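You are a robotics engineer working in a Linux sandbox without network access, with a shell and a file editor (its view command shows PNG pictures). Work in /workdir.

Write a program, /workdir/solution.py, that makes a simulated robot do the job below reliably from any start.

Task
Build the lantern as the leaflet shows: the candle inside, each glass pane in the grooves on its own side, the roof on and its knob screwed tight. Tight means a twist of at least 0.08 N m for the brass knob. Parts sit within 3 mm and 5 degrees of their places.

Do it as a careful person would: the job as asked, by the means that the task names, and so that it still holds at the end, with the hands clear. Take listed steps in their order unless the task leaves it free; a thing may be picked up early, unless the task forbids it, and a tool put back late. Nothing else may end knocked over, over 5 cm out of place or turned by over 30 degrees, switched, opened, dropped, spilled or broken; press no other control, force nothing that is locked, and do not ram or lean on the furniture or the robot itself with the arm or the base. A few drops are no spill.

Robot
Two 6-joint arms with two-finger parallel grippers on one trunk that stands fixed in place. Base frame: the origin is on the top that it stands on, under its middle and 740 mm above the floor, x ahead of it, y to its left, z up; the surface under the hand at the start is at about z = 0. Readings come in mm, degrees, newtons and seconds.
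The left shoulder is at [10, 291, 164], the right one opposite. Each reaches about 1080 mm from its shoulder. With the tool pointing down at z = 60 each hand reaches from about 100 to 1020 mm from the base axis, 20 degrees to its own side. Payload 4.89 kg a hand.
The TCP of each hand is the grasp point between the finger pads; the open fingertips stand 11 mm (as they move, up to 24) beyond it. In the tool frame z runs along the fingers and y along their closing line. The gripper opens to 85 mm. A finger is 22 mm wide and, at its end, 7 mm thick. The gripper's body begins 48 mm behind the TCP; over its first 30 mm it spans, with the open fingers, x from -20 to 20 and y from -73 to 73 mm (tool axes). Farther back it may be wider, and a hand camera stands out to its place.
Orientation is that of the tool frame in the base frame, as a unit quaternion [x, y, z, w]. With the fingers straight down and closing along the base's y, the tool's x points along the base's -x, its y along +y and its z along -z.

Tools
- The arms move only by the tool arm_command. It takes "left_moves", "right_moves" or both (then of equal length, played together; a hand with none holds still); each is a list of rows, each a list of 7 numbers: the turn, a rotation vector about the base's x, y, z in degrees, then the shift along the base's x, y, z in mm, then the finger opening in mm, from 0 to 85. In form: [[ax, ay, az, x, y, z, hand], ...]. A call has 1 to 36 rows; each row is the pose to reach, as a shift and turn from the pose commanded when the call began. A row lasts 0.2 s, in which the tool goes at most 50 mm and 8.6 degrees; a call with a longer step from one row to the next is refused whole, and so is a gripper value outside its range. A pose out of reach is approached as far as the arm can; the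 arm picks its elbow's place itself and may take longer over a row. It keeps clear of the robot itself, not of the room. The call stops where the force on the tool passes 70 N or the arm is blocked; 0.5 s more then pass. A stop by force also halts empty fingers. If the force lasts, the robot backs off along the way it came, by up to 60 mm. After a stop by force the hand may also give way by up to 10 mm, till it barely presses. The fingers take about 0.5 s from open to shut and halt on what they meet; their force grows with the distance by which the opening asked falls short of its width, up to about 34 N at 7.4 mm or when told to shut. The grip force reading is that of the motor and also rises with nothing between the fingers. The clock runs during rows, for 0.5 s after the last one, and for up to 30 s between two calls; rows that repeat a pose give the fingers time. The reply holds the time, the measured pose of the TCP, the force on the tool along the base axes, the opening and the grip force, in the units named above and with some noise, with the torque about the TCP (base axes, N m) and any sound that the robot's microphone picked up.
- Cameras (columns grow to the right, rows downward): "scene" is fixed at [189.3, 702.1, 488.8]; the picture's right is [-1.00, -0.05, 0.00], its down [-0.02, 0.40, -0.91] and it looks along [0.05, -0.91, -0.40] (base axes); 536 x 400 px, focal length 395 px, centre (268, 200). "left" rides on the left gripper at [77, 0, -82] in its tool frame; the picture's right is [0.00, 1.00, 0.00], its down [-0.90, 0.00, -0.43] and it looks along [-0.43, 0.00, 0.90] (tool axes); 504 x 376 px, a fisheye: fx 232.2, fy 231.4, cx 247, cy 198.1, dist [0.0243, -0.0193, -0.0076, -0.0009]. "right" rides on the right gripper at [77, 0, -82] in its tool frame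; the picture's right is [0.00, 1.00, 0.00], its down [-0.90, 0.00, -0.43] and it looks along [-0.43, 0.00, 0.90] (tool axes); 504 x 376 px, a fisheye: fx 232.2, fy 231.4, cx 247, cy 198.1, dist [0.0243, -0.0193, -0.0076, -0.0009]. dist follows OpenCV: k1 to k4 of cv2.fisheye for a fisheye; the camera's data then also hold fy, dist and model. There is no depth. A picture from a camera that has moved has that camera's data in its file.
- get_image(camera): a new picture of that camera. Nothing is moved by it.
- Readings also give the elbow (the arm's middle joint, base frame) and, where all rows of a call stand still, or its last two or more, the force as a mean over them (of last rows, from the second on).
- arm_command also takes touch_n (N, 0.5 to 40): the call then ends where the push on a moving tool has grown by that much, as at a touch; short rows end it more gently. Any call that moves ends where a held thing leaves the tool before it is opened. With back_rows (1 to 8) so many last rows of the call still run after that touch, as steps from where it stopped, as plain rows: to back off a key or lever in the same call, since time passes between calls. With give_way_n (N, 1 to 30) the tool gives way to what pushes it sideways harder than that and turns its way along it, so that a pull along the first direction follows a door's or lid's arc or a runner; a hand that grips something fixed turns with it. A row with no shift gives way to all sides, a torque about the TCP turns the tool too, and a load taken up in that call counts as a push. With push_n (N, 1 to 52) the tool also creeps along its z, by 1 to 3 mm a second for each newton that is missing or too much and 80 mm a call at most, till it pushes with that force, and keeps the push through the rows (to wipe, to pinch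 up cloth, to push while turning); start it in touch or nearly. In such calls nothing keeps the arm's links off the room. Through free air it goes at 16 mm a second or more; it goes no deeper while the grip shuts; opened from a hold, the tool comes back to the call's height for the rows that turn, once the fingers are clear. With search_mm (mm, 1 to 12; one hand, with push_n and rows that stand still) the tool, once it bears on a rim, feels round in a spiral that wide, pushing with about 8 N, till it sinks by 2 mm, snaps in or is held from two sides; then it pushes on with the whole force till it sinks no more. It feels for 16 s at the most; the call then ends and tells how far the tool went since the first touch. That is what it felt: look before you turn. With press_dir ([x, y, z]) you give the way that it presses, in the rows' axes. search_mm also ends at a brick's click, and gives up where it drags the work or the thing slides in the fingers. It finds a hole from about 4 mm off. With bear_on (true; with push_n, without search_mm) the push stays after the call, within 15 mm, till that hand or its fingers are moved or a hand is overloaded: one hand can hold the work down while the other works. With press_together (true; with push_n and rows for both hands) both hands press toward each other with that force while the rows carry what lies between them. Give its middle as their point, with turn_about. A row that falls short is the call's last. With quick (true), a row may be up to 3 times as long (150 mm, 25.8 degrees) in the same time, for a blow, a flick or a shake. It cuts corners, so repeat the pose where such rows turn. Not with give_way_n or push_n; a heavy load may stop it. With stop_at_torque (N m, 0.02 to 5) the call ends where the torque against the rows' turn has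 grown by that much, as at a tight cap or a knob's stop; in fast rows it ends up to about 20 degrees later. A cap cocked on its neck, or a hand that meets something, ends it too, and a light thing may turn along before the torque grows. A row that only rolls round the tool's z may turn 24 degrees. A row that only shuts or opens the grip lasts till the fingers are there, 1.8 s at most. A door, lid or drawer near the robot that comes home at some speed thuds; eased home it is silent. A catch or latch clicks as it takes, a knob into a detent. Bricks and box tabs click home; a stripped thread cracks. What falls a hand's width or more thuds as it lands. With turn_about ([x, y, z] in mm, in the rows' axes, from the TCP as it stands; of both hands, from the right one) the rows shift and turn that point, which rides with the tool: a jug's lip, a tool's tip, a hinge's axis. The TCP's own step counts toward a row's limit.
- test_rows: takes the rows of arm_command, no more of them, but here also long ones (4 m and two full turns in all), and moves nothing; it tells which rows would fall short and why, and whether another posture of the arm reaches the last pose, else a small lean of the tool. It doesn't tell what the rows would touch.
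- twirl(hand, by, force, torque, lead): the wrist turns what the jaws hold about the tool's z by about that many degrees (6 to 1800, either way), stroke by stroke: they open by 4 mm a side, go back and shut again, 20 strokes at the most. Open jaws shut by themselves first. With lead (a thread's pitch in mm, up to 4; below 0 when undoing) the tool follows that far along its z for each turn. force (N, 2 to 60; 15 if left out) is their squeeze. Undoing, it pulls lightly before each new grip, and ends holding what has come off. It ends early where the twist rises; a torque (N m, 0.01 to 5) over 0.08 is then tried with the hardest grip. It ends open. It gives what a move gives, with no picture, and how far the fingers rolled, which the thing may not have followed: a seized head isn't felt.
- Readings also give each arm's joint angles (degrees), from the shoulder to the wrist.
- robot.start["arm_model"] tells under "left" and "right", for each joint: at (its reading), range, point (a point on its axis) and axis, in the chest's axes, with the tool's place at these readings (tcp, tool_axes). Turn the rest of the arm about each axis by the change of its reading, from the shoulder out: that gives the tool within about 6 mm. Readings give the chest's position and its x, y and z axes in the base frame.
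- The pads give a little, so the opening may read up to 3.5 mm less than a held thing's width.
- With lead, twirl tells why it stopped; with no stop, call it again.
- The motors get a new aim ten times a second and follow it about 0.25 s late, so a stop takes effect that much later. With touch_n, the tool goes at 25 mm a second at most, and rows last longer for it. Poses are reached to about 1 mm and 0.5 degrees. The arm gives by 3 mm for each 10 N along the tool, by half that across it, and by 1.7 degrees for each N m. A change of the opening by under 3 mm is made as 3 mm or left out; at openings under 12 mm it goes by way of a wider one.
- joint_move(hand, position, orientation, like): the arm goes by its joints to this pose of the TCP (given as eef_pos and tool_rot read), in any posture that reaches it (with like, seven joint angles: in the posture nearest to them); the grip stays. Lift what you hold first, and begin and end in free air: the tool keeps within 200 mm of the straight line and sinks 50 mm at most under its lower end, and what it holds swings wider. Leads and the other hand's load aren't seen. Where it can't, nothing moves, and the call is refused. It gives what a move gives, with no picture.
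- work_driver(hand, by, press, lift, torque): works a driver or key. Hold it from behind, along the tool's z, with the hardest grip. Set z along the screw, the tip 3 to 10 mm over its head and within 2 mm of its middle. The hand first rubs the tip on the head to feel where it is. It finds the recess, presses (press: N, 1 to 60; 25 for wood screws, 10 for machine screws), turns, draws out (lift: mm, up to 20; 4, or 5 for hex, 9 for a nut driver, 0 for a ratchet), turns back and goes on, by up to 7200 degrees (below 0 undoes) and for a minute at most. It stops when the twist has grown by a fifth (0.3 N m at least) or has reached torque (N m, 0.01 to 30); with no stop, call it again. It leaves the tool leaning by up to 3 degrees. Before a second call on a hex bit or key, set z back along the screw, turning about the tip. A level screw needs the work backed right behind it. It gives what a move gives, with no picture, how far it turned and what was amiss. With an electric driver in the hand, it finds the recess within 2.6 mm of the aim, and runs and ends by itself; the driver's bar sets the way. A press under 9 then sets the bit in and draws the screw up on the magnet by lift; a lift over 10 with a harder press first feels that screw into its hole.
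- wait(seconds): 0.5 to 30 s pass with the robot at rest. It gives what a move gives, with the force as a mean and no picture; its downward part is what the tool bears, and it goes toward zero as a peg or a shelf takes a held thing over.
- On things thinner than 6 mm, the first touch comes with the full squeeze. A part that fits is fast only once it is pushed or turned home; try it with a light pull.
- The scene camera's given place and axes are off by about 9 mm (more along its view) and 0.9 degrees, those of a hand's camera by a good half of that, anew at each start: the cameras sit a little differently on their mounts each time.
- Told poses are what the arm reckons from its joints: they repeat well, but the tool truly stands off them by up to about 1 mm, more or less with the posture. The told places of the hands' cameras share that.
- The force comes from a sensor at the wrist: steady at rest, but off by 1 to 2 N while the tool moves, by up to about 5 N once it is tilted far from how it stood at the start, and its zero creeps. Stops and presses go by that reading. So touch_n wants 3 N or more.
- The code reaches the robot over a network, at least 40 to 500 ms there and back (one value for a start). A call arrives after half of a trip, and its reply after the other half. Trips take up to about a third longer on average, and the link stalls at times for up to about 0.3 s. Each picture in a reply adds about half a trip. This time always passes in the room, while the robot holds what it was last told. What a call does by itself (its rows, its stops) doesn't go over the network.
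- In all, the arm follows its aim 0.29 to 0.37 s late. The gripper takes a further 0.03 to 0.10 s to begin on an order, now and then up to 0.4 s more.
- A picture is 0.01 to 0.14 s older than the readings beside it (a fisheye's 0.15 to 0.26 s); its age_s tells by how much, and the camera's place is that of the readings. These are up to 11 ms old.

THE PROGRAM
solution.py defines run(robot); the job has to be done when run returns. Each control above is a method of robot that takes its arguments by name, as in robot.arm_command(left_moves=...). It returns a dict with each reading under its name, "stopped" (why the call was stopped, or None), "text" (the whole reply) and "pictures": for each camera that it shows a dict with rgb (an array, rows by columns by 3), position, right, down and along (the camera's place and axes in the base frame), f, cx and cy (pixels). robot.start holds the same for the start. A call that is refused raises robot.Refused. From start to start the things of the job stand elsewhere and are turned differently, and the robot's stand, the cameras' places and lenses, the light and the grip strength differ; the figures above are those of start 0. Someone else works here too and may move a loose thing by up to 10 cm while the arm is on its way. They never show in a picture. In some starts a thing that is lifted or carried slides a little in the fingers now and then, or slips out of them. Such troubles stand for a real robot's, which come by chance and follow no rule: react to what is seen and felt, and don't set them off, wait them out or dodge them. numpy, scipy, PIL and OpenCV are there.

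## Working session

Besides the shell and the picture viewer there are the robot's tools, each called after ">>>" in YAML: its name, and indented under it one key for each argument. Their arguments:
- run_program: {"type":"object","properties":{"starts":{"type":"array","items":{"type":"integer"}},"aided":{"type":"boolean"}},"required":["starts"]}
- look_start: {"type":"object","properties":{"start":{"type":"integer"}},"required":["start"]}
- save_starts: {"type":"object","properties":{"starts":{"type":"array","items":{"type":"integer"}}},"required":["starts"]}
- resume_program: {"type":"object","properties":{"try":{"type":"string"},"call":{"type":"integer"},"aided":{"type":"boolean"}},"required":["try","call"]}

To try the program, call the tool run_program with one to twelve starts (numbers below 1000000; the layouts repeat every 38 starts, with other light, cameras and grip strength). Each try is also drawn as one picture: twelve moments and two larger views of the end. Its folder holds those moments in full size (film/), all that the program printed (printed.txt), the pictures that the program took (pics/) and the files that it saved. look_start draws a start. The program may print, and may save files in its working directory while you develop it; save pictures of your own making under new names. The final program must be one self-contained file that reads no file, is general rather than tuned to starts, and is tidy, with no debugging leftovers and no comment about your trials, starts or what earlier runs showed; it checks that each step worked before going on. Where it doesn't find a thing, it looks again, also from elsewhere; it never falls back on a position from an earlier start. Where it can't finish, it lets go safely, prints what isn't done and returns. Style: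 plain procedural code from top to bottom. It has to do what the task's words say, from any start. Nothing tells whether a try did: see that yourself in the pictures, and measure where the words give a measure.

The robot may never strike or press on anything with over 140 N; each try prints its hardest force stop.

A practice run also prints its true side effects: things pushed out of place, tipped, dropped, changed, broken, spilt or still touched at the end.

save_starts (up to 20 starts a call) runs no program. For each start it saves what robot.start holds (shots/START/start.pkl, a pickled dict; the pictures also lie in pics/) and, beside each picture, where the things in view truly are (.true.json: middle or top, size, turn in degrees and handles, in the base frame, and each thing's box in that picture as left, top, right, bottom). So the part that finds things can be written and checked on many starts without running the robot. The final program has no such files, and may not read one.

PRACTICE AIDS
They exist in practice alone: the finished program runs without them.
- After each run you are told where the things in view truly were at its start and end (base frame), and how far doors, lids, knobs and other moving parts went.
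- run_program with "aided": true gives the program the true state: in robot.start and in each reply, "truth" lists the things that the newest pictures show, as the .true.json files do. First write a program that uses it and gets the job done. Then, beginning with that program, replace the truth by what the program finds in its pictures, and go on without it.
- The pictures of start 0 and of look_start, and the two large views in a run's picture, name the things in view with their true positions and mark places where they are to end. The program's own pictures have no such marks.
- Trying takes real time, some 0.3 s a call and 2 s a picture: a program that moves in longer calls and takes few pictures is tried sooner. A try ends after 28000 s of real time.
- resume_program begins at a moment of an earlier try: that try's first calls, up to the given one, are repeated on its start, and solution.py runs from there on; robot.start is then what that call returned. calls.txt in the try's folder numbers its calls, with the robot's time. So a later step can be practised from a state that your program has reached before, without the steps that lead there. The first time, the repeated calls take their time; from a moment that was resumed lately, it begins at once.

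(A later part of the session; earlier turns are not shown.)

```bash
cd /workdir; cat dev/core.py dev/plan.py
```

```text
import cv2
import numpy as np
from scipy.ndimage import gaussian_filter1d
from scipy.optimize import least_squares
from scipy.spatial.transform import Rotation

HANDS = ("left", "right")
SIDE = {"left": 1, "right": -1}
OTHER = {"left": "right", "right": "left"}
DOWN = np.diag([-1.0, 1.0, -1.0])
UP = np.array([0.0, 0.0, 1.0])
CAMERA_AT = np.array([77.0, 0.0, -82.0])

PANES = ("red", "yellow", "green", "blue")
POSTS = ("post 1", "post 2", "post 3", "post 4")
PARTS = ("candle", *POSTS, *PANES, "roof", "knob")
COLOURS = (*PANES, "white", "dark", "copper", "wood")

state = {}


class Trouble(Exception):
    """A step did not work out."""


# ---------------------------------------------------------------- geometry

def vec(*values):
    return np.array(values, float)


def at_height(point, z):
    return vec(point[0], point[1], z)


def wrap(angle, period=360.0):
    return (angle + period / 2) % period - period / 2


def turn(rotvec):
    return Rotation.from_rotvec(rotvec, degrees=True).as_matrix()


def turn_of(matrix):
    return Rotation.from_matrix(matrix).as_rotvec(degrees=True)


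def spin(yaw):
    return turn([0.0, 0.0, yaw])


def heading(direction):
    return float(np.degrees(np.arctan2(direction[1], direction[0])))


def frame(position, axes=None):
    pose = np.eye(4)
    pose[:3, 3] = position
    if axes is not None:
        pose[:3, :3] = axes
    return pose


def standing(position, yaw=0.0):
    return frame(position, spin(yaw))


def pointing_down(position, yaw):
    return frame(position, spin(yaw) @ DOWN)


def shifted(pose, shift):
    return frame(pose[:3, 3] + shift, pose[:3, :3])


def moved(pose, about, shift, rotvec):
    """The pose, shifted along and turned about the axes of another frame."""
    return about @ frame(shift, turn(rotvec)) @ np.linalg.inv(about) @ pose


def at_level(pose, z):
    return frame(at_height(pose[:3, 3], z), pose[:3, :3])


def raised(pose, z):
    """The pose, lifted to the height z if it is below it."""
    return at_level(pose, max(z, pose[2, 3]))


def apply(pose, points):
    return np.asarray(points, float) @ pose[:3, :3].T + pose[:3, 3]


def ring(radius, z, count=8, first=0.0):
    angles = np.radians(first + 360 * np.arange(count) / count)
    return np.stack([radius * np.cos(angles), radius * np.sin(angles), np.full(count, float(z))], 1)


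def lattice(xs, ys, zs):
    return np.array([(x, y, z) for x in xs for y in ys for z in zs], float)


def yaw_of(pose):
    return heading(pose[:3, 0])


def lean_of(pose):
    return float(np.degrees(np.arccos(min(1.0, abs(pose[2, 2])))))


SOCKETS = [standing(spin(yaw) @ vec(-45, -45, 4), yaw) for yaw in (0, 90, 180, 270)]


def gap_between(a, b):
    return np.linalg.norm(a[:3, 3] - b[:3, 3]), np.linalg.norm(turn_of(a[:3, :3] @ b[:3, :3].T))


# ---------------------------------------------------------------- moving the arms

def order(method, **arguments):
    try:
        state["reply"] = getattr(state["robot"], method)(**arguments)
    except state["robot"].Refused as refusal:
        raise Trouble(f"the robot refused a move: {refusal}")
    return state["reply"]


def reading(hand, name):
    return np.array(state["reply"][hand + "_" + name], float)


def tool_pose(hand):
    return frame(reading(hand, "eef_pos"), Rotation.from_quat(reading(hand, "tool_rot")).as_matrix())


def row_to(aim, pose, gap):
    rotation = turn_of(pose[:3, :3] @ aim[:3, :3].T)
    return [float(v) for v in (*rotation, *(pose[:3, 3] - aim[:3, 3]), gap)]


def steps_between(a, b, step, swing=8.0):
    rotation = turn_of(b[:3, :3] @ a[:3, :3].T)
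    shift = b[:3, 3] - a[:3, 3]
    count = max(1, int(np.ceil(max(np.linalg.norm(shift) / step, np.linalg.norm(rotation) / swing))))
    return [frame(a[:3, 3] + shift * k / count, turn(rotation * k / count) @ a[:3, :3])
            for k in range(1, count + 1)]


def move(hand, *poses, gap=None, step=40.0, rest=1, **options):
    """Take the tool through the poses in straight lines; returns why it stopped, or None."""
    arm = state[hand]
    arm["gap"] = arm["gap"] if gap is None else gap
    path = [arm["aim"]]
    for pose in poses or [arm["aim"]]:
        path += steps_between(path[-1], pose, step)
    path = path[1:] + [path[-1]] * rest
    for first in range(0, len(path), 36):
        part = path[first:first + 36]
        rows = [row_to(arm["aim"], pose, arm["gap"]) for pose in part]
        reply = order("arm_command", **{hand + "_moves": rows}, **options)
        off, twist = gap_between(tool_pose(hand), part[-1])
        short = off > 6 or twist > 3
        if reply["stopped"] or short:
            arm["aim"] = tool_pose(hand)
            return reply["stopped"] or "it fell short"
        arm["aim"] = part[-1]
    return None


def go(hand, *poses, **options):
    reason = move(hand, *poses, **options)
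    if reason:
        raise Trouble(f"the {hand} arm stopped: {reason}")


# ---------------------------------------------------------------- cameras

def axes_of(picture):
    u, _, v = np.linalg.svd(np.stack([picture["right"], picture["down"], picture["along"]], 1))
    return u @ v


def corrected(picture, fix):
    """The camera of a picture with the found errors of its mount and lens taken out."""
    return {"rgb": picture["rgb"], "picture": picture,
            "pose": frame(picture["position"], axes_of(picture)) @ frame(fix[:3], turn(fix[3:6])),
            "focal": vec(picture["f"], picture["fy"]) * (1 + fix[6] / 100),
            "centre": vec(picture["cx"], picture["cy"]) + fix[7:9],
            "dist": np.asarray(picture["dist"], float) + [fix[9] / 100, 0, 0, 0]}


def project(view, points):
    local = (np.asarray(points, float) - view["pose"][:3, 3]) @ view["pose"][:3, :3]
    radius = np.hypot(local[..., 0], local[..., 1]) + 1e-9
    angle = np.arctan2(radius, local[..., 2])
    bent = angle * np.polyval([*view["dist"][::-1], 1], np.minimum(angle, 1.35) ** 2)
    return view["centre"] + view["focal"] * local[..., :2] * (bent / radius)[..., None]


def rays(view, pixels):
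    flat = (np.asarray(pixels, float) - view["centre"]) / view["focal"]
    bent = np.linalg.norm(flat, axis=-1) + 1e-9
    angle = bent
    for _ in range(5):
        angle = bent / np.polyval([*view["dist"][::-1], 1], np.minimum(angle, 1.35) ** 2)
    local = np.concatenate([flat * (np.sin(angle) / bent)[..., None], np.cos(angle)[..., None]], -1)
    return local @ view["pose"][:3, :3].T


def on_level(view, pixels, z):
    origin, way = view["pose"][:3, 3], rays(view, pixels)
    return origin + way * ((z - origin[2]) / np.minimum(way[..., 2], -1e-3))[..., None]


def sample(image, pixels, smooth=cv2.INTER_LINEAR):
    pixels = np.asarray(pixels, np.float32)
    return cv2.remap(image, pixels[..., 0], pixels[..., 1], smooth)


def level_grid(centre, half, pitch, z):
    xs, ys = (middle + np.arange(-reach, reach + pitch / 2, pitch) for middle, reach in zip(centre, half * np.ones(2)))
    return np.stack(np.broadcast_arrays(xs[None, :], ys[:, None], float(z)), -1)


def unhidden(view, points, screens=()):
    """Which points lie in the picture, clear of the hand's own fingers and of the given blocks."""
    pixels = project(view, points)
    height, width = view["rgb"].shape[:2]
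    inside = (np.abs(pixels - [width / 2, height / 2]) < [width / 2 - 4, height / 2 - 4]).all(-1)
    inside &= np.linalg.norm(pixels - [width / 2, height / 2], axis=-1) < 0.48 * width
    to_tool = np.linalg.inv(view["tool"])
    eye, local = apply(to_tool, view["pose"][:3, 3]), apply(to_tool, points)
    tips = 26 - 13 * (view["gap"] / 85) ** 2
    for x in (12.0, 0.0, -12.0):
        share = (eye[0] - x) / np.maximum(eye[0] - local[..., 0], 1e-6)
        cut = eye + (local - eye) * share[..., None]
        fingers = (np.abs(cut[..., 1]) > view["gap"] / 2 - 1) & (np.abs(cut[..., 1]) < 75) & (cut[..., 2] < tips)
        inside &= ~((share < 1) & (fingers | (cut[..., 2] < -40)))
    for pose, (x, y, low, high) in screens:
        eye = (view["pose"][:3, 3] - pose[:3, 3]) @ pose[:3, :3]
        way = (points - view["pose"][:3, 3]) @ pose[:3, :3] + 1e-9
        near, far = (vec(-x, -y, low) + 0.5 - eye) / way, (vec(x, y, high) - 0.5 - eye) / way
        enter, leave = np.minimum(near, far).max(-1), np.maximum(near, far).min(-1)
        inside &= ~((enter < np.minimum(leave, 1)) & (leave > 0))
    return inside


def look(hand):
    order("wait", seconds=0.5)
    picture = state["robot"].get_image(camera=hand)["pictures"][hand]
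    tool = frame(reading(hand, "eef_pos"), axes_of(picture) @ state[hand]["mount"])
    view = corrected({**picture, "position": apply(tool, CAMERA_AT)}, state[hand]["fix"])
    held = state[hand]["held"]
    load = {held["name"]: tool @ np.linalg.inv(held["grip"])} if held else {}
    return {**view, "tool": tool, "gap": float(reading(hand, "finger_gap")), "load": load}


def table_grain(view, grid):
    """The table's fine markings as seen from above, and where they can be trusted."""
    rgb = view["rgb"].astype(np.float32)
    woody = ((rgb[..., 0] > 60) & (rgb[..., 0] > 1.2 * rgb[..., 2])).astype(np.uint8)
    woody = cv2.erode(cv2.morphologyEx(woody, cv2.MORPH_CLOSE, np.ones((5, 5))), np.ones((5, 5)))
    pixels = project(view, grid)
    grain = sample(np.log(rgb.mean(2) + 8), pixels, cv2.INTER_CUBIC)
    offset = grid - view["pose"][:3, 3]
    steep = np.hypot(offset[..., 0], offset[..., 1]) < -1.15 * offset[..., 2]
    usable = sample(woody, pixels, cv2.INTER_NEAREST) * steep
    return cv2.GaussianBlur(grain, (0, 0), 1) - cv2.GaussianBlur(grain, (0, 0), 4), usable


def match_grain(first, second, grid, reach):
    """Pairs of table points at which two top views show the same marking."""
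    half = 14
    rim = half + reach + 1
    usable = np.zeros_like(first[1])
    usable[rim:-rim, rim:-rim] = cv2.erode(first[1] & second[1], np.ones((33, 33)))[rim:-rim, rim:-rim]
    corners = cv2.goodFeaturesToTrack(first[0], 250, 0.003, 14, mask=usable, blockSize=9)
    pairs = []
    for x, y in [] if corners is None else corners[:, 0].astype(int):
        window = second[0][y - rim + 1:y + rim, x - rim + 1:x + rim]
        score = cv2.matchTemplate(window, first[0][y - half:y + half + 1, x - half:x + half + 1], cv2.TM_CCOEFF_NORMED)
        _, best, _, (i, j) = cv2.minMaxLoc(score)
        if best < 0.7 or min(i, j) == 0 or max(i, j) == 2 * reach:
            continue
        s = score[j - 1:j + 2, i - 1:i + 2]
        skew = (s[2, 2] + s[0, 0] - s[2, 0] - s[0, 2]) / 4
        curve = np.array([[s[1, 0] + s[1, 2] - 2 * best, skew], [skew, s[0, 1] + s[2, 1] - 2 * best]])
        if np.linalg.eigvalsh(curve)[1] < -0.03:
            slide = vec(i, j) - reach - np.linalg.solve(curve, [(s[1, 2] - s[1, 0]) / 2, (s[2, 1] - s[0, 1]) / 2])
            pairs.append([grid[y, x], grid[y, x] + vec(*slide, 0)])
    return np.array(pairs).reshape(-1, 2, 3)


def calibrate(views):
    """Errors of a hand camera's mount and lens, from views of the table that have to agree."""
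    spread = vec(3, 3, 6, 0.6, 0.6, 0.6, 3, 3, 3, 3, 0.15, 0.15)
    grid = level_grid(np.mean([view["tool"][:3, 3] for view in views], 0), 330, 1.0, 0)

    def adjusted(fix):
        result = [corrected(view["picture"], fix) for view in views]
        for new, view in zip(result, views):
            pivot = view["tool"][:3, 3]
            new["pose"] = frame(pivot, turn([fix[10], fix[11], 0])) @ frame(-pivot) @ new["pose"]
        return result

    def misfit(fix):
        cameras = adjusted(fix)
        apart = np.concatenate([(on_level(cameras[i], a, 0) - on_level(cameras[j], b, 0))[:, :2].ravel()
                                for i, j, a, b in links])
        return np.r_[np.sign(apart) * np.sqrt(np.log1p((apart / scatter) ** 2)), 3 * fix / spread]

    fix = np.zeros(12)
    for reach, scatter in ((20, 2.0), (4, 0.6), (2, 0.3)):
        cameras = adjusted(fix)
        grains = [table_grain(camera, grid) for camera in cameras]
        links = []
        for j in range(len(views)):
            for i in range(j):
                pairs = match_grain(grains[i], grains[j], grid, reach)
                links.append((i, j, project(cameras[i], pairs[:, 0]), project(cameras[j], pairs[:, 1])))
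        solved = least_squares(misfit, fix, x_scale=spread, max_nfev=25)
        fix = solved.x
    return fix, int((np.abs(solved.fun[:-12]) < 1).sum() // 2)

# ---------------------------------------------------------------- keeping clear

BLOCKS = {"base": [(60, 60, 0, 22)], "candle": [(17, 17, 0, 33)], "knob": [(12, 12, 0, 26)],
          "roof": [(60, 60, 0, 14), (35, 35, 0, 26), (13, 13, 0, 64)], "post": [(8, 8, 0, 130)],
          "pane": [(41, 2, 0, 108)], "rack": [(32, 32, 0, 22)], "tray": [(57, 30, 0, 20)],
          "leaflet": [(210, 165, -130, 0)]}
STAND = [(frame([0, 0, 0]), (48, 48, 0, 60)), (frame([0, 0, 0]), (76, 27, 60, 112)),
         (frame([0, 0, 100], turn([0, -15, 0])), (22, 15, 0, 800))]


def kind(name):
    return "pane" if name in PANES else name.split()[0]


def arm_points(hand, poses):
    """Shoulder, elbow, wrist points and sideways direction for tool poses, and how far inside its range the arm is."""
    side, shoulder = SIDE[hand], state[hand]["shoulder"]
    along = poses[:, :3, 2]
    wrist = poses[:, :3, 3] - 242 * along
    offset = wrist - shoulder
    radius = np.hypot(offset[:, 0], offset[:, 1])
    azimuth = np.arctan2(offset[:, 1], offset[:, 0]) + side * np.arcsin(np.minimum(1, 134 / radius))
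    ahead = np.stack([np.cos(azimuth), np.sin(azimuth), 0 * azimuth], 1)
    inward = side * np.cross(ahead, UP)
    link = side * np.cross(inward, along)
    bent = np.linalg.norm(link, axis=1)
    link /= bent[:, None] + 1e-9
    forearm = wrist - 100 * link - 134 * inward
    span = np.linalg.norm(forearm - shoulder, axis=1)
    rise = np.arctan2(forearm[:, 2] - shoulder[2], ((forearm - shoulder) * ahead).sum(1))
    rise += np.arccos(np.clip((span ** 2 + 425 ** 2 - 392 ** 2) / (850 * span), -1, 1))
    elbow = shoulder + 425 * (np.cos(rise)[:, None] * ahead + np.sin(rise)[:, None] * UP)
    roll = np.degrees(np.arccos(np.clip(-(poses[:, :3, 0] * link).sum(1), -1, 1)))
    slack = np.min([radius - 155, 812 - span, span - 150, 3 * (171 - roll), 200 * (bent - 0.3),
                    3 * (110 - np.degrees(np.abs(azimuth)))], 0)
    return shoulder + 0 * elbow, elbow, forearm, wrist, inward, slack


def beads(a, b, radius, count):
    """Spheres (x, y, z, radius) strung from a to b."""
    centres = np.stack([a + (b - a) * t for t in np.linspace(0, 1, count)], -2)
    return np.concatenate([centres, np.full(centres.shape[:-1] + (1,), float(radius))], -1)


def hand_spheres(gap):
    tips = 24 - 13 * (gap / 85) ** 2
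    spheres = [(0, 0, -122, 40), (0, 0, -160, 42), (0, 0, -200, 42), (80, 0, -88, 27), (52, 0, -120, 20), (0, 0, -70, 22)]
    spheres += [(-44, y, -96, 20) for y in (-18, 0, 18)]
    for side in (-1, 1):
        spheres += [(x, side * (gap / 2 + 5), z, 6) for x in (-5, 5) for z in (tips - 6, tips - 18)]
        spheres += [(0, side * (gap / 2 + 12), -18, 14), (0, side * (gap / 4 + 33), -45, 19), (0, side * 45, -72, 22),
                    (0, side * 22, -85, 24)]
    return np.array(spheres, float)


def arm_spheres(hand, poses, gap, load=()):
    """Spheres around the shoulder, the rest of the arm and the hand with its load, and the arm's slack."""
    shoulder, elbow, forearm, wrist, inward, slack = arm_points(hand, poses)
    upper = np.concatenate([beads(shoulder - 120 * UP, shoulder, 68, 4),
                            beads(shoulder + 55 * inward, shoulder + 165 * inward, 62, 4),
                            beads(shoulder + 138 * inward, elbow + 138 * inward, 54, 9)], 1)
    lower = np.concatenate([beads(elbow + 20 * inward, elbow + 150 * inward, 58, 3), beads(elbow, forearm, 46, 9),
                            beads(forearm, forearm + 134 * inward, 46, 4), beads(forearm + 134 * inward, wrist, 46, 3)], 1)
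    pieces = [hand_spheres(gap)] + ([np.array(load)] if len(load) else [])
    tool = np.concatenate([np.broadcast_to(piece, (len(poses), *piece.shape[-2:])) for piece in pieces], 1)
    tool[..., :3] = np.einsum("nij,nkj->nki", poses[:, :3, :3], tool[..., :3]) + poses[:, None, :3, 3]
    return upper, lower, tool, slack


def blocks(things, without=()):
    return [(pose, size) for name, pose in things.items() if name not in without for size in BLOCKS[kind(name)]]


def from_blocks(spheres, listed):
    """Least distance of each row of spheres from the blocks."""
    least = np.full(spheres.shape[:-1], np.inf)
    for pose, (x, y, low, high) in listed:
        local = (spheres[..., :3] - pose[:3, 3]) @ pose[:3, :3] - [0, 0, (low + high) / 2]
        least = np.minimum(least, np.linalg.norm(np.maximum(np.abs(local) - [x, y, (high - low) / 2], 0), axis=-1))
    return (least - spheres[..., 3]).min(-1)


def from_spheres(a, b):
    apart = np.linalg.norm(a[:, :, None, :3] - b[:, None, :, :3], axis=-1)
    return (apart - a[:, :, None, 3] - b[:, None, :, 3]).min((1, 2))


def clearance(hand, poses, gap, without=(), load=()):
    """How much room is left at each pose; below zero it is out of reach or touches something."""
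    upper, lower, tool, slack = arm_spheres(hand, np.array(poses), gap, load)
    neighbour = np.concatenate(arm_spheres(OTHER[hand], parked(OTHER[hand])[None], 85)[:3], 1)
    arm = np.concatenate([upper[:, 4:], lower], 1)
    return np.min([slack, from_blocks(arm, blocks(state["things"]) + STAND) - 4,
                   from_blocks(tool, blocks(state["things"], without) + STAND),
                   from_spheres(tool, upper) - 18, from_spheres(np.concatenate([arm, tool], 1), neighbour) - 20], 0)


def corners_of(listed):
    """The corners of blocks and the middles of their upper and lower edges."""
    return np.concatenate([apply(pose, lattice([-x, 0, x], [-y, 0, y], [low, high])) for pose, (x, y, low, high) in listed])


def load_spheres(name, grip):
    corners = corners_of(blocks({name: np.linalg.inv(grip)}))
    return np.c_[corners, np.full(len(corners), 5.0)]


def hang_of(pose, load):
    """How far the fingers or their load reach below the tool."""
    return max([26.0] + [-(pose[:3, :3] @ sphere[:3])[2] for sphere in load])


def travel_height(hang):
    """Height of the tool at which what hangs below it passes over all the parts."""
    return corners_of(blocks(state["things"], ["leaflet"]) + STAND[:2])[:, 2].max() + 28 + hang


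def load_of(hand):
    held = state[hand]["held"]
    return load_spheres(held["name"], held["grip"]) if held else ()


def swing(start, goal, vias, extra):
    """Poses along straight legs, the tool turning about the vertical the short way plus extra degrees."""
    angle = wrap(heading(goal[:3, 1]) - heading(start[:3, 1])) + extra
    rest = turn_of(spin(-angle) @ goal[:3, :3] @ start[:3, :3].T)
    corners = np.array([start[:3, 3], *vias, goal[:3, 3]])
    marks = np.r_[0, np.cumsum(np.linalg.norm(np.diff(corners, axis=0), axis=1) + 1e-6)]
    count = 1 + int(max(marks[-1] / 38, (abs(angle) + np.linalg.norm(rest)) / 7.5))
    return [frame([np.interp(t * marks[-1], marks, corners[:, k]) for k in range(3)],
                  spin(angle * t) @ turn(rest * t) @ start[:3, :3]) for t in np.linspace(0, 1, count + 1)]


def travel(hand, goal, gap=None):
    """Go up, over everything and down to the goal by the route that leaves most room."""
    arm = state[hand]
    if gap_between(goal, parked(hand))[0] > 10:
        make_way_for(hand)
    if np.linalg.norm((goal - arm["aim"])[:2, 3]) < 6 and gap_between(goal, arm["aim"])[1] < 5:
        return go(hand, goal, gap=gap)
    load = load_of(hand)
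    level = travel_height(max(hang_of(arm["aim"], load), hang_of(goal, load)))
    routes = []
    for height in (level, level + 70, level + 150):
        for vias in ([], [(320, 0)], [(280, 120 * SIDE[hand])], [(330, -150 * SIDE[hand])], [(430, 150 * SIDE[hand])]):
            for extra in (0, 360, -360):
                path = swing(raised(arm["aim"], height), raised(goal, height), [at_height(v, height) for v in vias], extra)
                room = clearance(hand, path, max(arm["gap"], gap or 0), load=load)
                cost = 0.05 * len(path) + 0.01 * (height - level) + 0.1 * np.maximum(-room, 0).sum()
                routes.append((min(room.min(), 15) - cost, room, path))
        if max(route[1].min() for route in routes) > 8:
            break
    _, room, path = max(routes, key=lambda route: route[0])
    if room.min() < min(-6, max(-16, min(room[0], room[-1]) - 2)):
        raise Trouble(f"no free way for the {hand} arm")
    go(hand, path[0], rest=0)
    go(hand, *path[1:], goal, gap=gap)


def parked(hand):
    return pointing_down([190, 170 * SIDE[hand], 640], 0)


def make_way_for(hand):
    other = OTHER[hand]
    if gap_between(state[other]["aim"], parked(other))[0] > 10:
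        travel(other, parked(other))
```

```bash
cd /workdir; cat dev/job.py
```

```text
# ---------------------------------------------------------------- choosing how to move a part

GRIP_HEIGHT = {"candle": 28.5, "post": 110, "pane": 94, "roof": 56, "knob": 26}
GRIP_EVERY = {"candle": 15, "post": 90, "pane": 180, "roof": 90, "knob": 15}
WIDTH = {"candle": 37, "post": 16, "pane": 3, "roof": 28, "knob": 25.5}
OPENING = {"candle": 58, "post": 36, "pane": 24, "roof": 50, "knob": 45}
DEPTH = {"candle": 7, "post": 18, "pane": 112, "roof": 9, "knob": 5}
LOOK_FROM = {"candle": 15, "post": 65, "pane": 30, "roof": 20, "knob": 15}
TOUCH = {"candle": 4, "post": 7, "pane": 5, "roof": 6, "knob": 4}
PLAY = {"candle": 1.2, "post": 1.8, "pane": 1.2, "roof": 1.1, "knob": 1.1}
SHORTFALL = {"candle": 4, "post": 6, "pane": 10, "roof": 3, "knob": 1.8}
SEARCHES = ([(0, 0), (1.2, 0), (-1.2, 0), (0, 0.8), (0, -0.8), (0, 0)],
            [(0, 0), (2.4, 0), (-2.4, 0), (1, 1), (-1, -1), (1, -1), (-1, 1), (0, 1.8), (0, -1.8), (0, 0)])


def grips_of(name):
    """Poses of the tool, in the part's frame, at which it can hold the part; each with its lean."""
    return [(abs(lean), pointing_down([0, 0, GRIP_HEIGHT[kind(name)] - 12], yaw) @
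             frame([0, 0, 0], turn([0, lean, 0])) @ frame(-12 * UP))
            for lean in (0, -15, 15, -28) for yaw in range(0, 360, GRIP_EVERY[kind(name)])]


def places_of(name, first_side=None):
    """Poses in the base's frame at which the part is where it belongs."""
    if kind(name) == "post":
        return free_sockets()
    if kind(name) == "pane":
        side = 90 * (PANES.index(name) + (state["first side"] if first_side is None else first_side))
        return [standing(spin(side) @ vec(0, -45, 22), side + flip) for flip in (0, 180)]
    height = {"candle": 22, "roof": 125, "knob": 184}[name]
    return [standing(height * UP, yaw) for yaw in range(0, 360, 90 if name == "roof" else 60)]


def column_room(hand, poses, name, grips):
    """Room for the hand on its way straight between each of the poses and the height at which it carries the part."""
    level, gap = travel_height(GRIP_HEIGHT[kind(name)]), OPENING[kind(name)]
    lower = [shifted(pose, UP * t * max(0, level - pose[2, 3])) for pose in poses for t in (0, 0.25, 0.55)]
    loads = [load_spheres(name, grip) for grip in grips]
    return np.minimum(clearance(hand, lower, gap, [name]).reshape(-1, 3).min(1),
                      clearance(hand, [raised(pose, level) for pose in poses], gap, [name], loads))


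def turn_cost(a, b):
    return 0.008 * abs(wrap(heading(a[:3, 1]) - heading(b[:3, 1])))


def best_place(hand, name, grip, places):
    """Merit of the best of the places for a part that is held with this grip, and that place."""
    poses = [state["things"]["base"] @ place @ grip for place in places]
    room = column_room(hand, poses, name, [grip])
    merits = [min(r, 12) - turn_cost(pose, pointing_down([0, 0, 0], 0)) for r, pose in zip(room, poses)]
    return max(merits), places[int(np.argmax(merits))]


def best_grip(name, places):
    """Merit of the best way to take the part to one of the places, with the hand and the grip for it."""
    best = (-np.inf, None, None)
    for hand in HANDS:
        grips = grips_of(name)
        poses = [state["things"][name] @ grip for _, grip in grips]
        rooms = column_room(hand, poses, name, [grip for _, grip in grips])
        merits = [min(room, 12) - 0.4 * lean - turn_cost(pose, state[hand]["aim"]) - (state[hand]["aim"][2, 3] > 600) * 2
                  - 4 * sum(gap_between(pose, failed)[1] < 20 for failed in state["failed grips"])
                  for room, (lean, _), pose in zip(rooms, grips, poses)]
        for k in np.argsort(merits)[::-1]:
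            if merits[k] > best[0]:
                shortage = min(0, best_place(hand, name, grips[k][1], places)[0] - 10)
                best = max(best, (merits[k] + shortage, hand, grips[k][1]), key=lambda way: way[0])
    return best


def roomiest(hand, poses):
    """The first of the poses that leaves the hand enough room, or else the one that leaves most."""
    load = load_of(hand)
    poses = [raised(pose, travel_height(hang_of(pose, load))) for pose in poses]
    return poses[int(np.argmax(np.minimum(clearance(hand, poses, state[hand]["gap"], load=load), 10)))]


def level_shift(pose, x, y):
    """The tool's pose shifted along the level directions of its own x and y."""
    across = pose[:3, 1] * [1, 1, 0]
    return shifted(pose, x * np.cross(UP, across) + y * across)


# ---------------------------------------------------------------- taking a part

def locate(name, views, shift, least=0.35):
    """Correct the pose of a thing that stands about where it was last seen."""
    pose, shares = fit_edges(views, name, state["things"][name], spread_of(name, shift))
    if shares.min() < least:
        raise Trouble(f"the {name} is not where it was")
    record(name, pose)
    return pose


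def check_hold(hand):
    held = state[hand]["held"]
    if abs(reading(hand, "finger_gap") - WIDTH[kind(held["name"])]) > 2:
        raise Trouble(f"the {held['name']} is not between the fingers")


def look_at_load(hand, lifted=True):
    """Take a picture and correct from it how the part sits in the fingers; once lifted, it may slide down or swing."""
    check_hold(hand)
    held, view = state[hand]["held"], look(hand)
    name, across = held["name"], view["tool"][:3, 1]
    pose = view["load"][name]
    pads = frame(apply(pose, UP * (GRIP_HEIGHT[kind(name)] - 10)), np.stack([np.cross(across, UP), across, UP], 1))
    x, z, pitch = (0.4, 6, 5) if lifted else (1.2, 0.3, 0.05)
    if kind(name) in ENDS:
        pose = fit_ends(view, name, pose, pads, vec(x, z, pitch / 2))
        pose = fit_edges([view], name, pose, (0, 0.4, 0, 0.2, 0, 0.4), (2.5, 1.5), pads)[0]
    else:
        yaw, pitch = float(name == "roof"), pitch * (name != "knob")
        starts = [moved(pose, pads, [0, 0, dz], [0, angle, 0]) for dz, angle in ((0, 0), (-z, 0), (0, 2 * pitch), (0, -2 * pitch))]
        slid, better = max((fit_edges([view], name, start, (x, 0.4, z, 0.3, pitch, 4 * yaw), (10, 5, 2.5, 1.5), pads)
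                            for start in starts), key=lambda fit: fit[1][0])
        pose, share = fit_edges([view], name, pose, (x, 0.4, 0.3, 0.2, 0.1, yaw), (2.5, 1.5), pads)
        if better[0] > share[0] + 0.1:
            pose = slid
    held["grip"] = np.linalg.inv(pose) @ view["tool"]
    view["load"][name] = pose
    return view


def upright_grip(pose, grip):
    """The tool's pose for a grip on a part that leans a little: at its place on the part, but not leaning with it."""
    return frame(apply(pose, grip[:3, 3]), spin(yaw_of(pose)) @ grip[:3, :3])


def approach(hand, name, grip):
    """Look at the part from aside and from above; returns its pose and that of the tool for this grip."""
    things = state["things"]
    goal = things[name] @ grip
    travel(hand, roomiest(hand, [level_shift(goal, x, y) for x in (-30, 0, 30) for y in (65, -65)]), gap=OPENING[kind(name)])
    views = [look(hand)]
    seen = refine(name, things[name], views)[0]
    things[name] = seen @ standing([0, 0, 0], 90 * round(wrap(yaw_of(things[name]) - yaw_of(seen)) / 90))
    travel(hand, shifted(upright_grip(locate(name, views, 2), grip), 52 * UP))
    views.append(look(hand))
    if kind(name) in HOLDER:
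        things[name] = best_fit(views, name, things[name], 4)[0]
    pose = locate(name, views if kind(name) == "pane" else views[1:], 2)
    if kind(name) == "post":
        things[name] = turn_to_grooves(views, pose)
    return things[name], upright_grip(pose, grip)


def weight_on(hand):
    order("wait", seconds=0.6)
    return -reading(hand, "wrist_force")[2]


def take(name):
    """Grip the part in the way that suits its place best, and lift it."""
    things = state["things"]
    if name == PANES[0]:
        state["first side"] = max(range(4), key=lambda side: min(
            best_grip(pane, places_of(pane, side))[0] for pane in PANES if pane in things))
    for _ in range(2):
        merit, hand, grip = best_grip(name, places_of(name))
        if merit < -16:
            raise Trouble(f"no arm can get at the {name}")
        state["hand"] = hand
        pose, goal = approach(hand, name, grip)
        if best_place(hand, name, np.linalg.inv(pose) @ goal, places_of(name))[0] > min(merit, 4):
            break
    settle(hand, shifted(goal, 45 * UP), np.zeros(3), 0.7)
    unloaded = weight_on(hand)
    state["failed grips"].append(goal)
    go(hand, shifted(state[hand]["aim"], -45 * UP), step=5, touch_n=6)
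    go(hand, gap=0, rest=2)
    origin = state[hand]["aim"]
    state[hand]["held"] = {"name": name, "grip": centred(tool_pose(hand), pose, name), "from": origin}
    things.pop(name)
    look_at_load(hand, lifted=False)
    go(hand, shifted(origin, 24 * UP), step=4, rest=0)
    if kind(name) in HOLDER and weight_on(hand) - unloaded > 2.9:
        move(hand, origin, step=4, touch_n=6)
        let_go(hand)
        raise Trouble(f"the {HOLDER[kind(name)]} came up with the {name}")
    check_hold(hand)
    state["failed grips"].clear()


def let_go(hand):
    """Open the fingers a little wider than what is between them."""
    state[hand]["held"] = None
    move(hand, shifted(state[hand]["aim"], 0.6 * UP), gap=min(85.0, float(reading(hand, "finger_gap")) + 17), rest=2)


def centred(tool, pose, name):
    """The grip on a part that stood at the pose, once the pads have centred and straightened it."""
    grip = np.linalg.inv(pose) @ tool
    across = grip[:3, 1] * [1, 1, 0]
    if kind(name) in ("post", "pane"):
        across = np.round(across)
    across /= np.linalg.norm(across)
    axes = turn(np.degrees(np.cross(grip[:3, 1], across))) @ grip[:3, :3]
    return frame(grip[:3, 3] - across * (grip[:3, 3] @ across), axes)


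# ---------------------------------------------------------------- putting a part in

def settle(hand, goal, point, tolerance):
    """Bring a point that rides with the tool over its goal, trying out the arm's small steps."""
    aim, lags, tried = goal, [], []
    for _ in range(6):
        go(hand, aim)
        reached = apply(tool_pose(hand), point)
        error = np.linalg.norm((reached - apply(goal, point))[:2])
        if error < tolerance:
            return
        tried.append((error, aim))
        lags.append((reached - apply(aim, point)) * [1, 1, 0])
        aim = shifted(goal, -np.mean(lags, 0))
    go(hand, min(tried, key=lambda entry: entry[0])[1])


def seat_for(name, place, views):
    """Where the part has to go: a pane between its two posts as they stand, any other part by the base."""
    seat = state["things"]["base"] @ place
    if kind(name) != "pane":
        return seat
    tops = []
    for post in sorted(POSTS, key=lambda post: np.linalg.norm(state["things"][post][:3, 3] - seat[:3, 3]))[:2]:
        pose, _ = fit_edges(views, post, state["things"][post], (0.3, 0.3, 0, 0.25, 0.25, 1), (2, 1.5))
        tops.append(apply(pose, 130 * UP))
    yaw = yaw_of(seat) + wrap(heading(tops[1] - tops[0]) - yaw_of(seat), 180)
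    return standing(at_height(np.mean(tops, 0), seat[2, 3]), yaw)


def way_in(hand, name, seat):
    """Poses of the tool that take the part from just above the rim to a little below its seat.

    A pane dips one corner into its groove first, eases that post outward and levels out. It then weaves
    to and fro, so that an edge that rides on the lip of its groove drops in.
    """
    grip, depth = state[hand]["held"]["grip"], DEPTH[kind(name)]
    poses = [shifted(seat, UP * (depth + 5)) @ grip]
    if kind(name) == "pane":
        entries = [[seat @ frame([side * (41 + x), 0, depth + z], turn([0, side * tilt, 0])) @ frame([-41 * side, 0, 0]) @ grip
                    for x, z, tilt in ((-1.8, 5, 6), (-1.8, -5, 6), (1.6, -5, 6), (1.6, -5, 0), (0, -7, 0))] for side in (1, -1)]
        stages = max(entries, key=lambda stages: clearance(hand, stages[:2], 3).min())
        poses = stages[:1] + [pose for a, b in zip(stages, stages[1:]) for pose in steps_between(a, b, 1.2, 0.8)]
        poses += [seat @ frame([0, 2.5 * np.sin(k * np.pi / 6), depth - 7 - k]) @ grip for k in range(1, 25)]
        depth -= 36
    heights = np.r_[np.arange(depth + 4, depth - 6, -1), np.arange(depth - 6, 10, -3), np.arange(min(depth - 6, 10), -6, -1)]
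    return poses + [shifted(seat, UP * height) @ grip for height in heights]


def sink(hand, name, seat, poses):
    """Lower the part through the poses till it touches; returns how far above its seat it is then."""
    grip = state[hand]["held"]["grip"]
    settle(hand, poses[0], np.linalg.inv(grip)[:3, 3], 0.3)
    lag = (state[hand]["aim"] - poses[0])[:3, 3]
    move(hand, *[shifted(pose, lag) for pose in poses[1:]], rest=0, touch_n=TOUCH[kind(name)])
    check_hold(hand)
    return (tool_pose(hand) @ np.linalg.inv(grip))[2, 3] - seat[2, 3]


def feel_in(hand, name, place, search):
    """Look from close by and try the offsets of the search in turn; returns whether the part has gone in."""
    held, depth = state[hand]["held"], DEPTH[kind(name)]
    hover = shifted(state["things"]["base"] @ place @ held["grip"], UP * (depth + LOOK_FROM[kind(name)]))
    asides = [level_shift(hover, 0, side * 14 * (kind(name) in ENDS)) for side in (1, -1)]
    travel(hand, min(asides, key=lambda pose: gap_between(pose, state["things"]["base"])[0]))
    views = [look_at_load(hand)]
    if name != "roof":
        locate("base", views, 1.0, 0.3)
    seat, rim = seat_for(name, place, views), depth
    way = way_in(hand, name, seat)
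    go(hand, at_level(way[0], hover[2, 3]), rest=0)
    for x, y in PLAY[kind(name)] * np.array(search):
        poses = [level_shift(pose, x, y) for pose in way]
        above = sink(hand, name, seat, poses)
        if above < rim - depth + SHORTFALL[kind(name)]:
            return True
        rim = max(rim, above)
        go(hand, raised(state[hand]["aim"], poses[0][2, 3]), step=4, rest=0)
        if kind(name) == "pane" and above < depth - 15:
            break
    return False


def shows(name, pose, views):
    """Whether the pictures show the part at the pose: a pane by its colour, any other part by its edges."""
    if kind(name) == "pane":
        points = apply(pose, lattice([-28, -14, 0, 14, 28], [0], [40, 70, 98]))
        screens = blocks(state["things"], [name])
        return votes(views, points[None], screens)[..., COLOURS.index(name)].mean() > 0.12
    found, shares = fit_edges(views, name, pose, spread_of(name, 2), (3, 1.5))
    return shares.max() > 0.45 and gap_between(found, pose)[0] < 5


def put(hand):
    """Carry the held part to the lantern, feel it into its place, let go and see that it has stayed there."""
    things, held = state["things"], state[hand]["held"]
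    name = held["name"]
    place = best_place(hand, name, held["grip"], places_of(name))[1]
    back = -150 if name == "roof" else -60
    for search in SEARCHES:
        centre = frame(things["base"][:3, 3], (things["base"] @ place @ held["grip"])[:3, :3])
        shifts = ((back, 0), (back, 60), (back, -60), (0, back), (0, -back), (0, 0))
        travel(hand, roomiest(hand, [level_shift(centre, x, y) for x, y in shifts]))
        locate("base", [look_at_load(hand)], 4)
        if feel_in(hand, name, place, search):
            break
    else:
        raise Trouble(f"the {name} does not go in")
    let_go(hand)
    things[name] = things["base"] @ place
    above = shifted(state[hand]["aim"], 52 * UP)
    go(hand, above, step=15)
    if kind(name) == "pane":
        travel(hand, roomiest(hand, sorted([level_shift(above, 0, y) for y in (65, -65)],
                                           key=lambda pose: -gap_between(pose, things["base"])[0])))
    if not shows(name, things[name], [look(hand)]):
        raise Trouble(f"the {name} is not to be seen in its place")
    state["built"][name] = place


def tighten(hand):
    """Screw the knob down till the wrist feels it go tight."""
    things, built = state["things"], state["built"]
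    for _ in range(6):
        poses = [pointing_down(things["knob"][:3, 3] + UP * GRIP_HEIGHT["knob"], yaw) for yaw in range(0, 360, 30)]
        room = np.minimum(column_room(hand, poses, "knob", []), 60)
        goal = poses[int(np.argmax(room + np.roll(room, 2) + np.roll(room, -2)))]
        travel(hand, shifted(goal, 45 * UP), gap=OPENING["knob"])
        view = look(hand)
        locate("base", [view], 4)
        if not shows("knob", things["knob"], [view]):
            del built["knob"]
            raise Trouble("the knob is not on the roof")
        goal = frame(things["knob"][:3, 3] + UP * GRIP_HEIGHT["knob"], goal[:3, :3])
        settle(hand, shifted(goal, 30 * UP), np.zeros(3), 0.4)
        go(hand, shifted(state[hand]["aim"], -31 * UP), step=5, touch_n=6)
        reply = order("twirl", hand=hand, by=900, force=15, torque=0.12, lead=1.0)
        state[hand].update(aim=tool_pose(hand), gap=OPENING["knob"])
        built["knob"] = raised(shifted(built["knob"], -UP * abs(reply.get("fingers rolled", 0)) / 360), 178)
        record("base", things["base"])
        go(hand, shifted(state[hand]["aim"], 45 * UP), step=15)
        if "torque asked for" in (reply["stopped"] or ""):
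            state["tight"] = True
            return
    raise Trouble("the knob does not go tight")


# ---------------------------------------------------------------- the job

def begin(robot):
    state.update({"robot": robot, "reply": robot.start, "things": {}, "built": {}, "failed grips": [],
                  "hand": "right", "tight": False})
    for hand in HANDS:
        pose = tool_pose(hand)
        state[hand] = {"aim": pose, "gap": 85.0, "fix": np.zeros(12), "held": None,
                       "mount": axes_of(robot.start["pictures"][hand]).T @ pose[:3, :3],
                       "shoulder": vec(*robot.start["arm_model"][hand]["point"][0]) + robot.start["chest position"]}


def take_stock(name, attempt):
    """After a mishap: keep hold of what is still held, go up and find everything anew."""
    hand = state["hand"]
    order("wait", seconds=1.0)
    held = state[hand]["held"]
    if held and abs(reading(hand, "finger_gap") - WIDTH[kind(held["name"])]) > 2:
        let_go(hand)
    views = overview(hand, attempt)
    if not state[hand]["held"]:
        views += overview(OTHER[hand], attempt)
    find_all(views)
    if name not in state["things"] and not state[hand]["held"]:
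        for place in places_of(name):
            if name not in state["built"] and shows(name, state["things"]["base"] @ place, views):
                state["built"][name] = place
                record("base", state["things"]["base"])


def next_part():
    return next((name for name in PARTS if name not in state["built"]), "knob")


def work_on(name):
    """Do what is next to do for the part."""
    if state[state["hand"]]["held"]:
        put(state["hand"])
    elif name not in state["things"]:
        raise Trouble(f"the {name} is not to be seen")
    elif name in state["built"]:
        tighten(state["hand"])
    else:
        take(name)


def build(views):
    """Put the parts in, one by one; after a mishap look round and go on from how things are then."""
    mishaps, sure = dict.fromkeys(PARTS, 0), True
    while not state["tight"] and mishaps[next_part()] < 6:
        name = next_part()
        try:
            if not sure:
                take_stock(name, mishaps[name] - 1)
            elif "base" not in state["things"]:
                find_all(views)
            else:
                work_on(name)
            sure = True
        except Trouble as trouble:
            print(f"At the {name}: {trouble}.")
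            mishaps[name] += 1
            sure = False


def withdraw():
    """Set down what is still held and take the hand out of the way."""
    hand = state["hand"]
    held = state[hand]["held"]
    if held:
        travel(hand, shifted(held["from"], 25 * UP))
        move(hand, shifted(held["from"], -2 * UP), step=2, touch_n=4)
        let_go(hand)
    travel(hand, parked(hand))


def run(robot):
    begin(robot)
    try:
        build(first_survey())
        withdraw()
    except Trouble as trouble:
        print(f"Stopped: {trouble}.")
    missing = [name for name in PARTS if name not in state["built"]]
    if missing:
        print("Not done: these parts are not in the lantern:", ", ".join(missing))
    print("The lantern is built and its knob is tight." if state["tight"] else "Not done: the knob is not screwed tight.")
```

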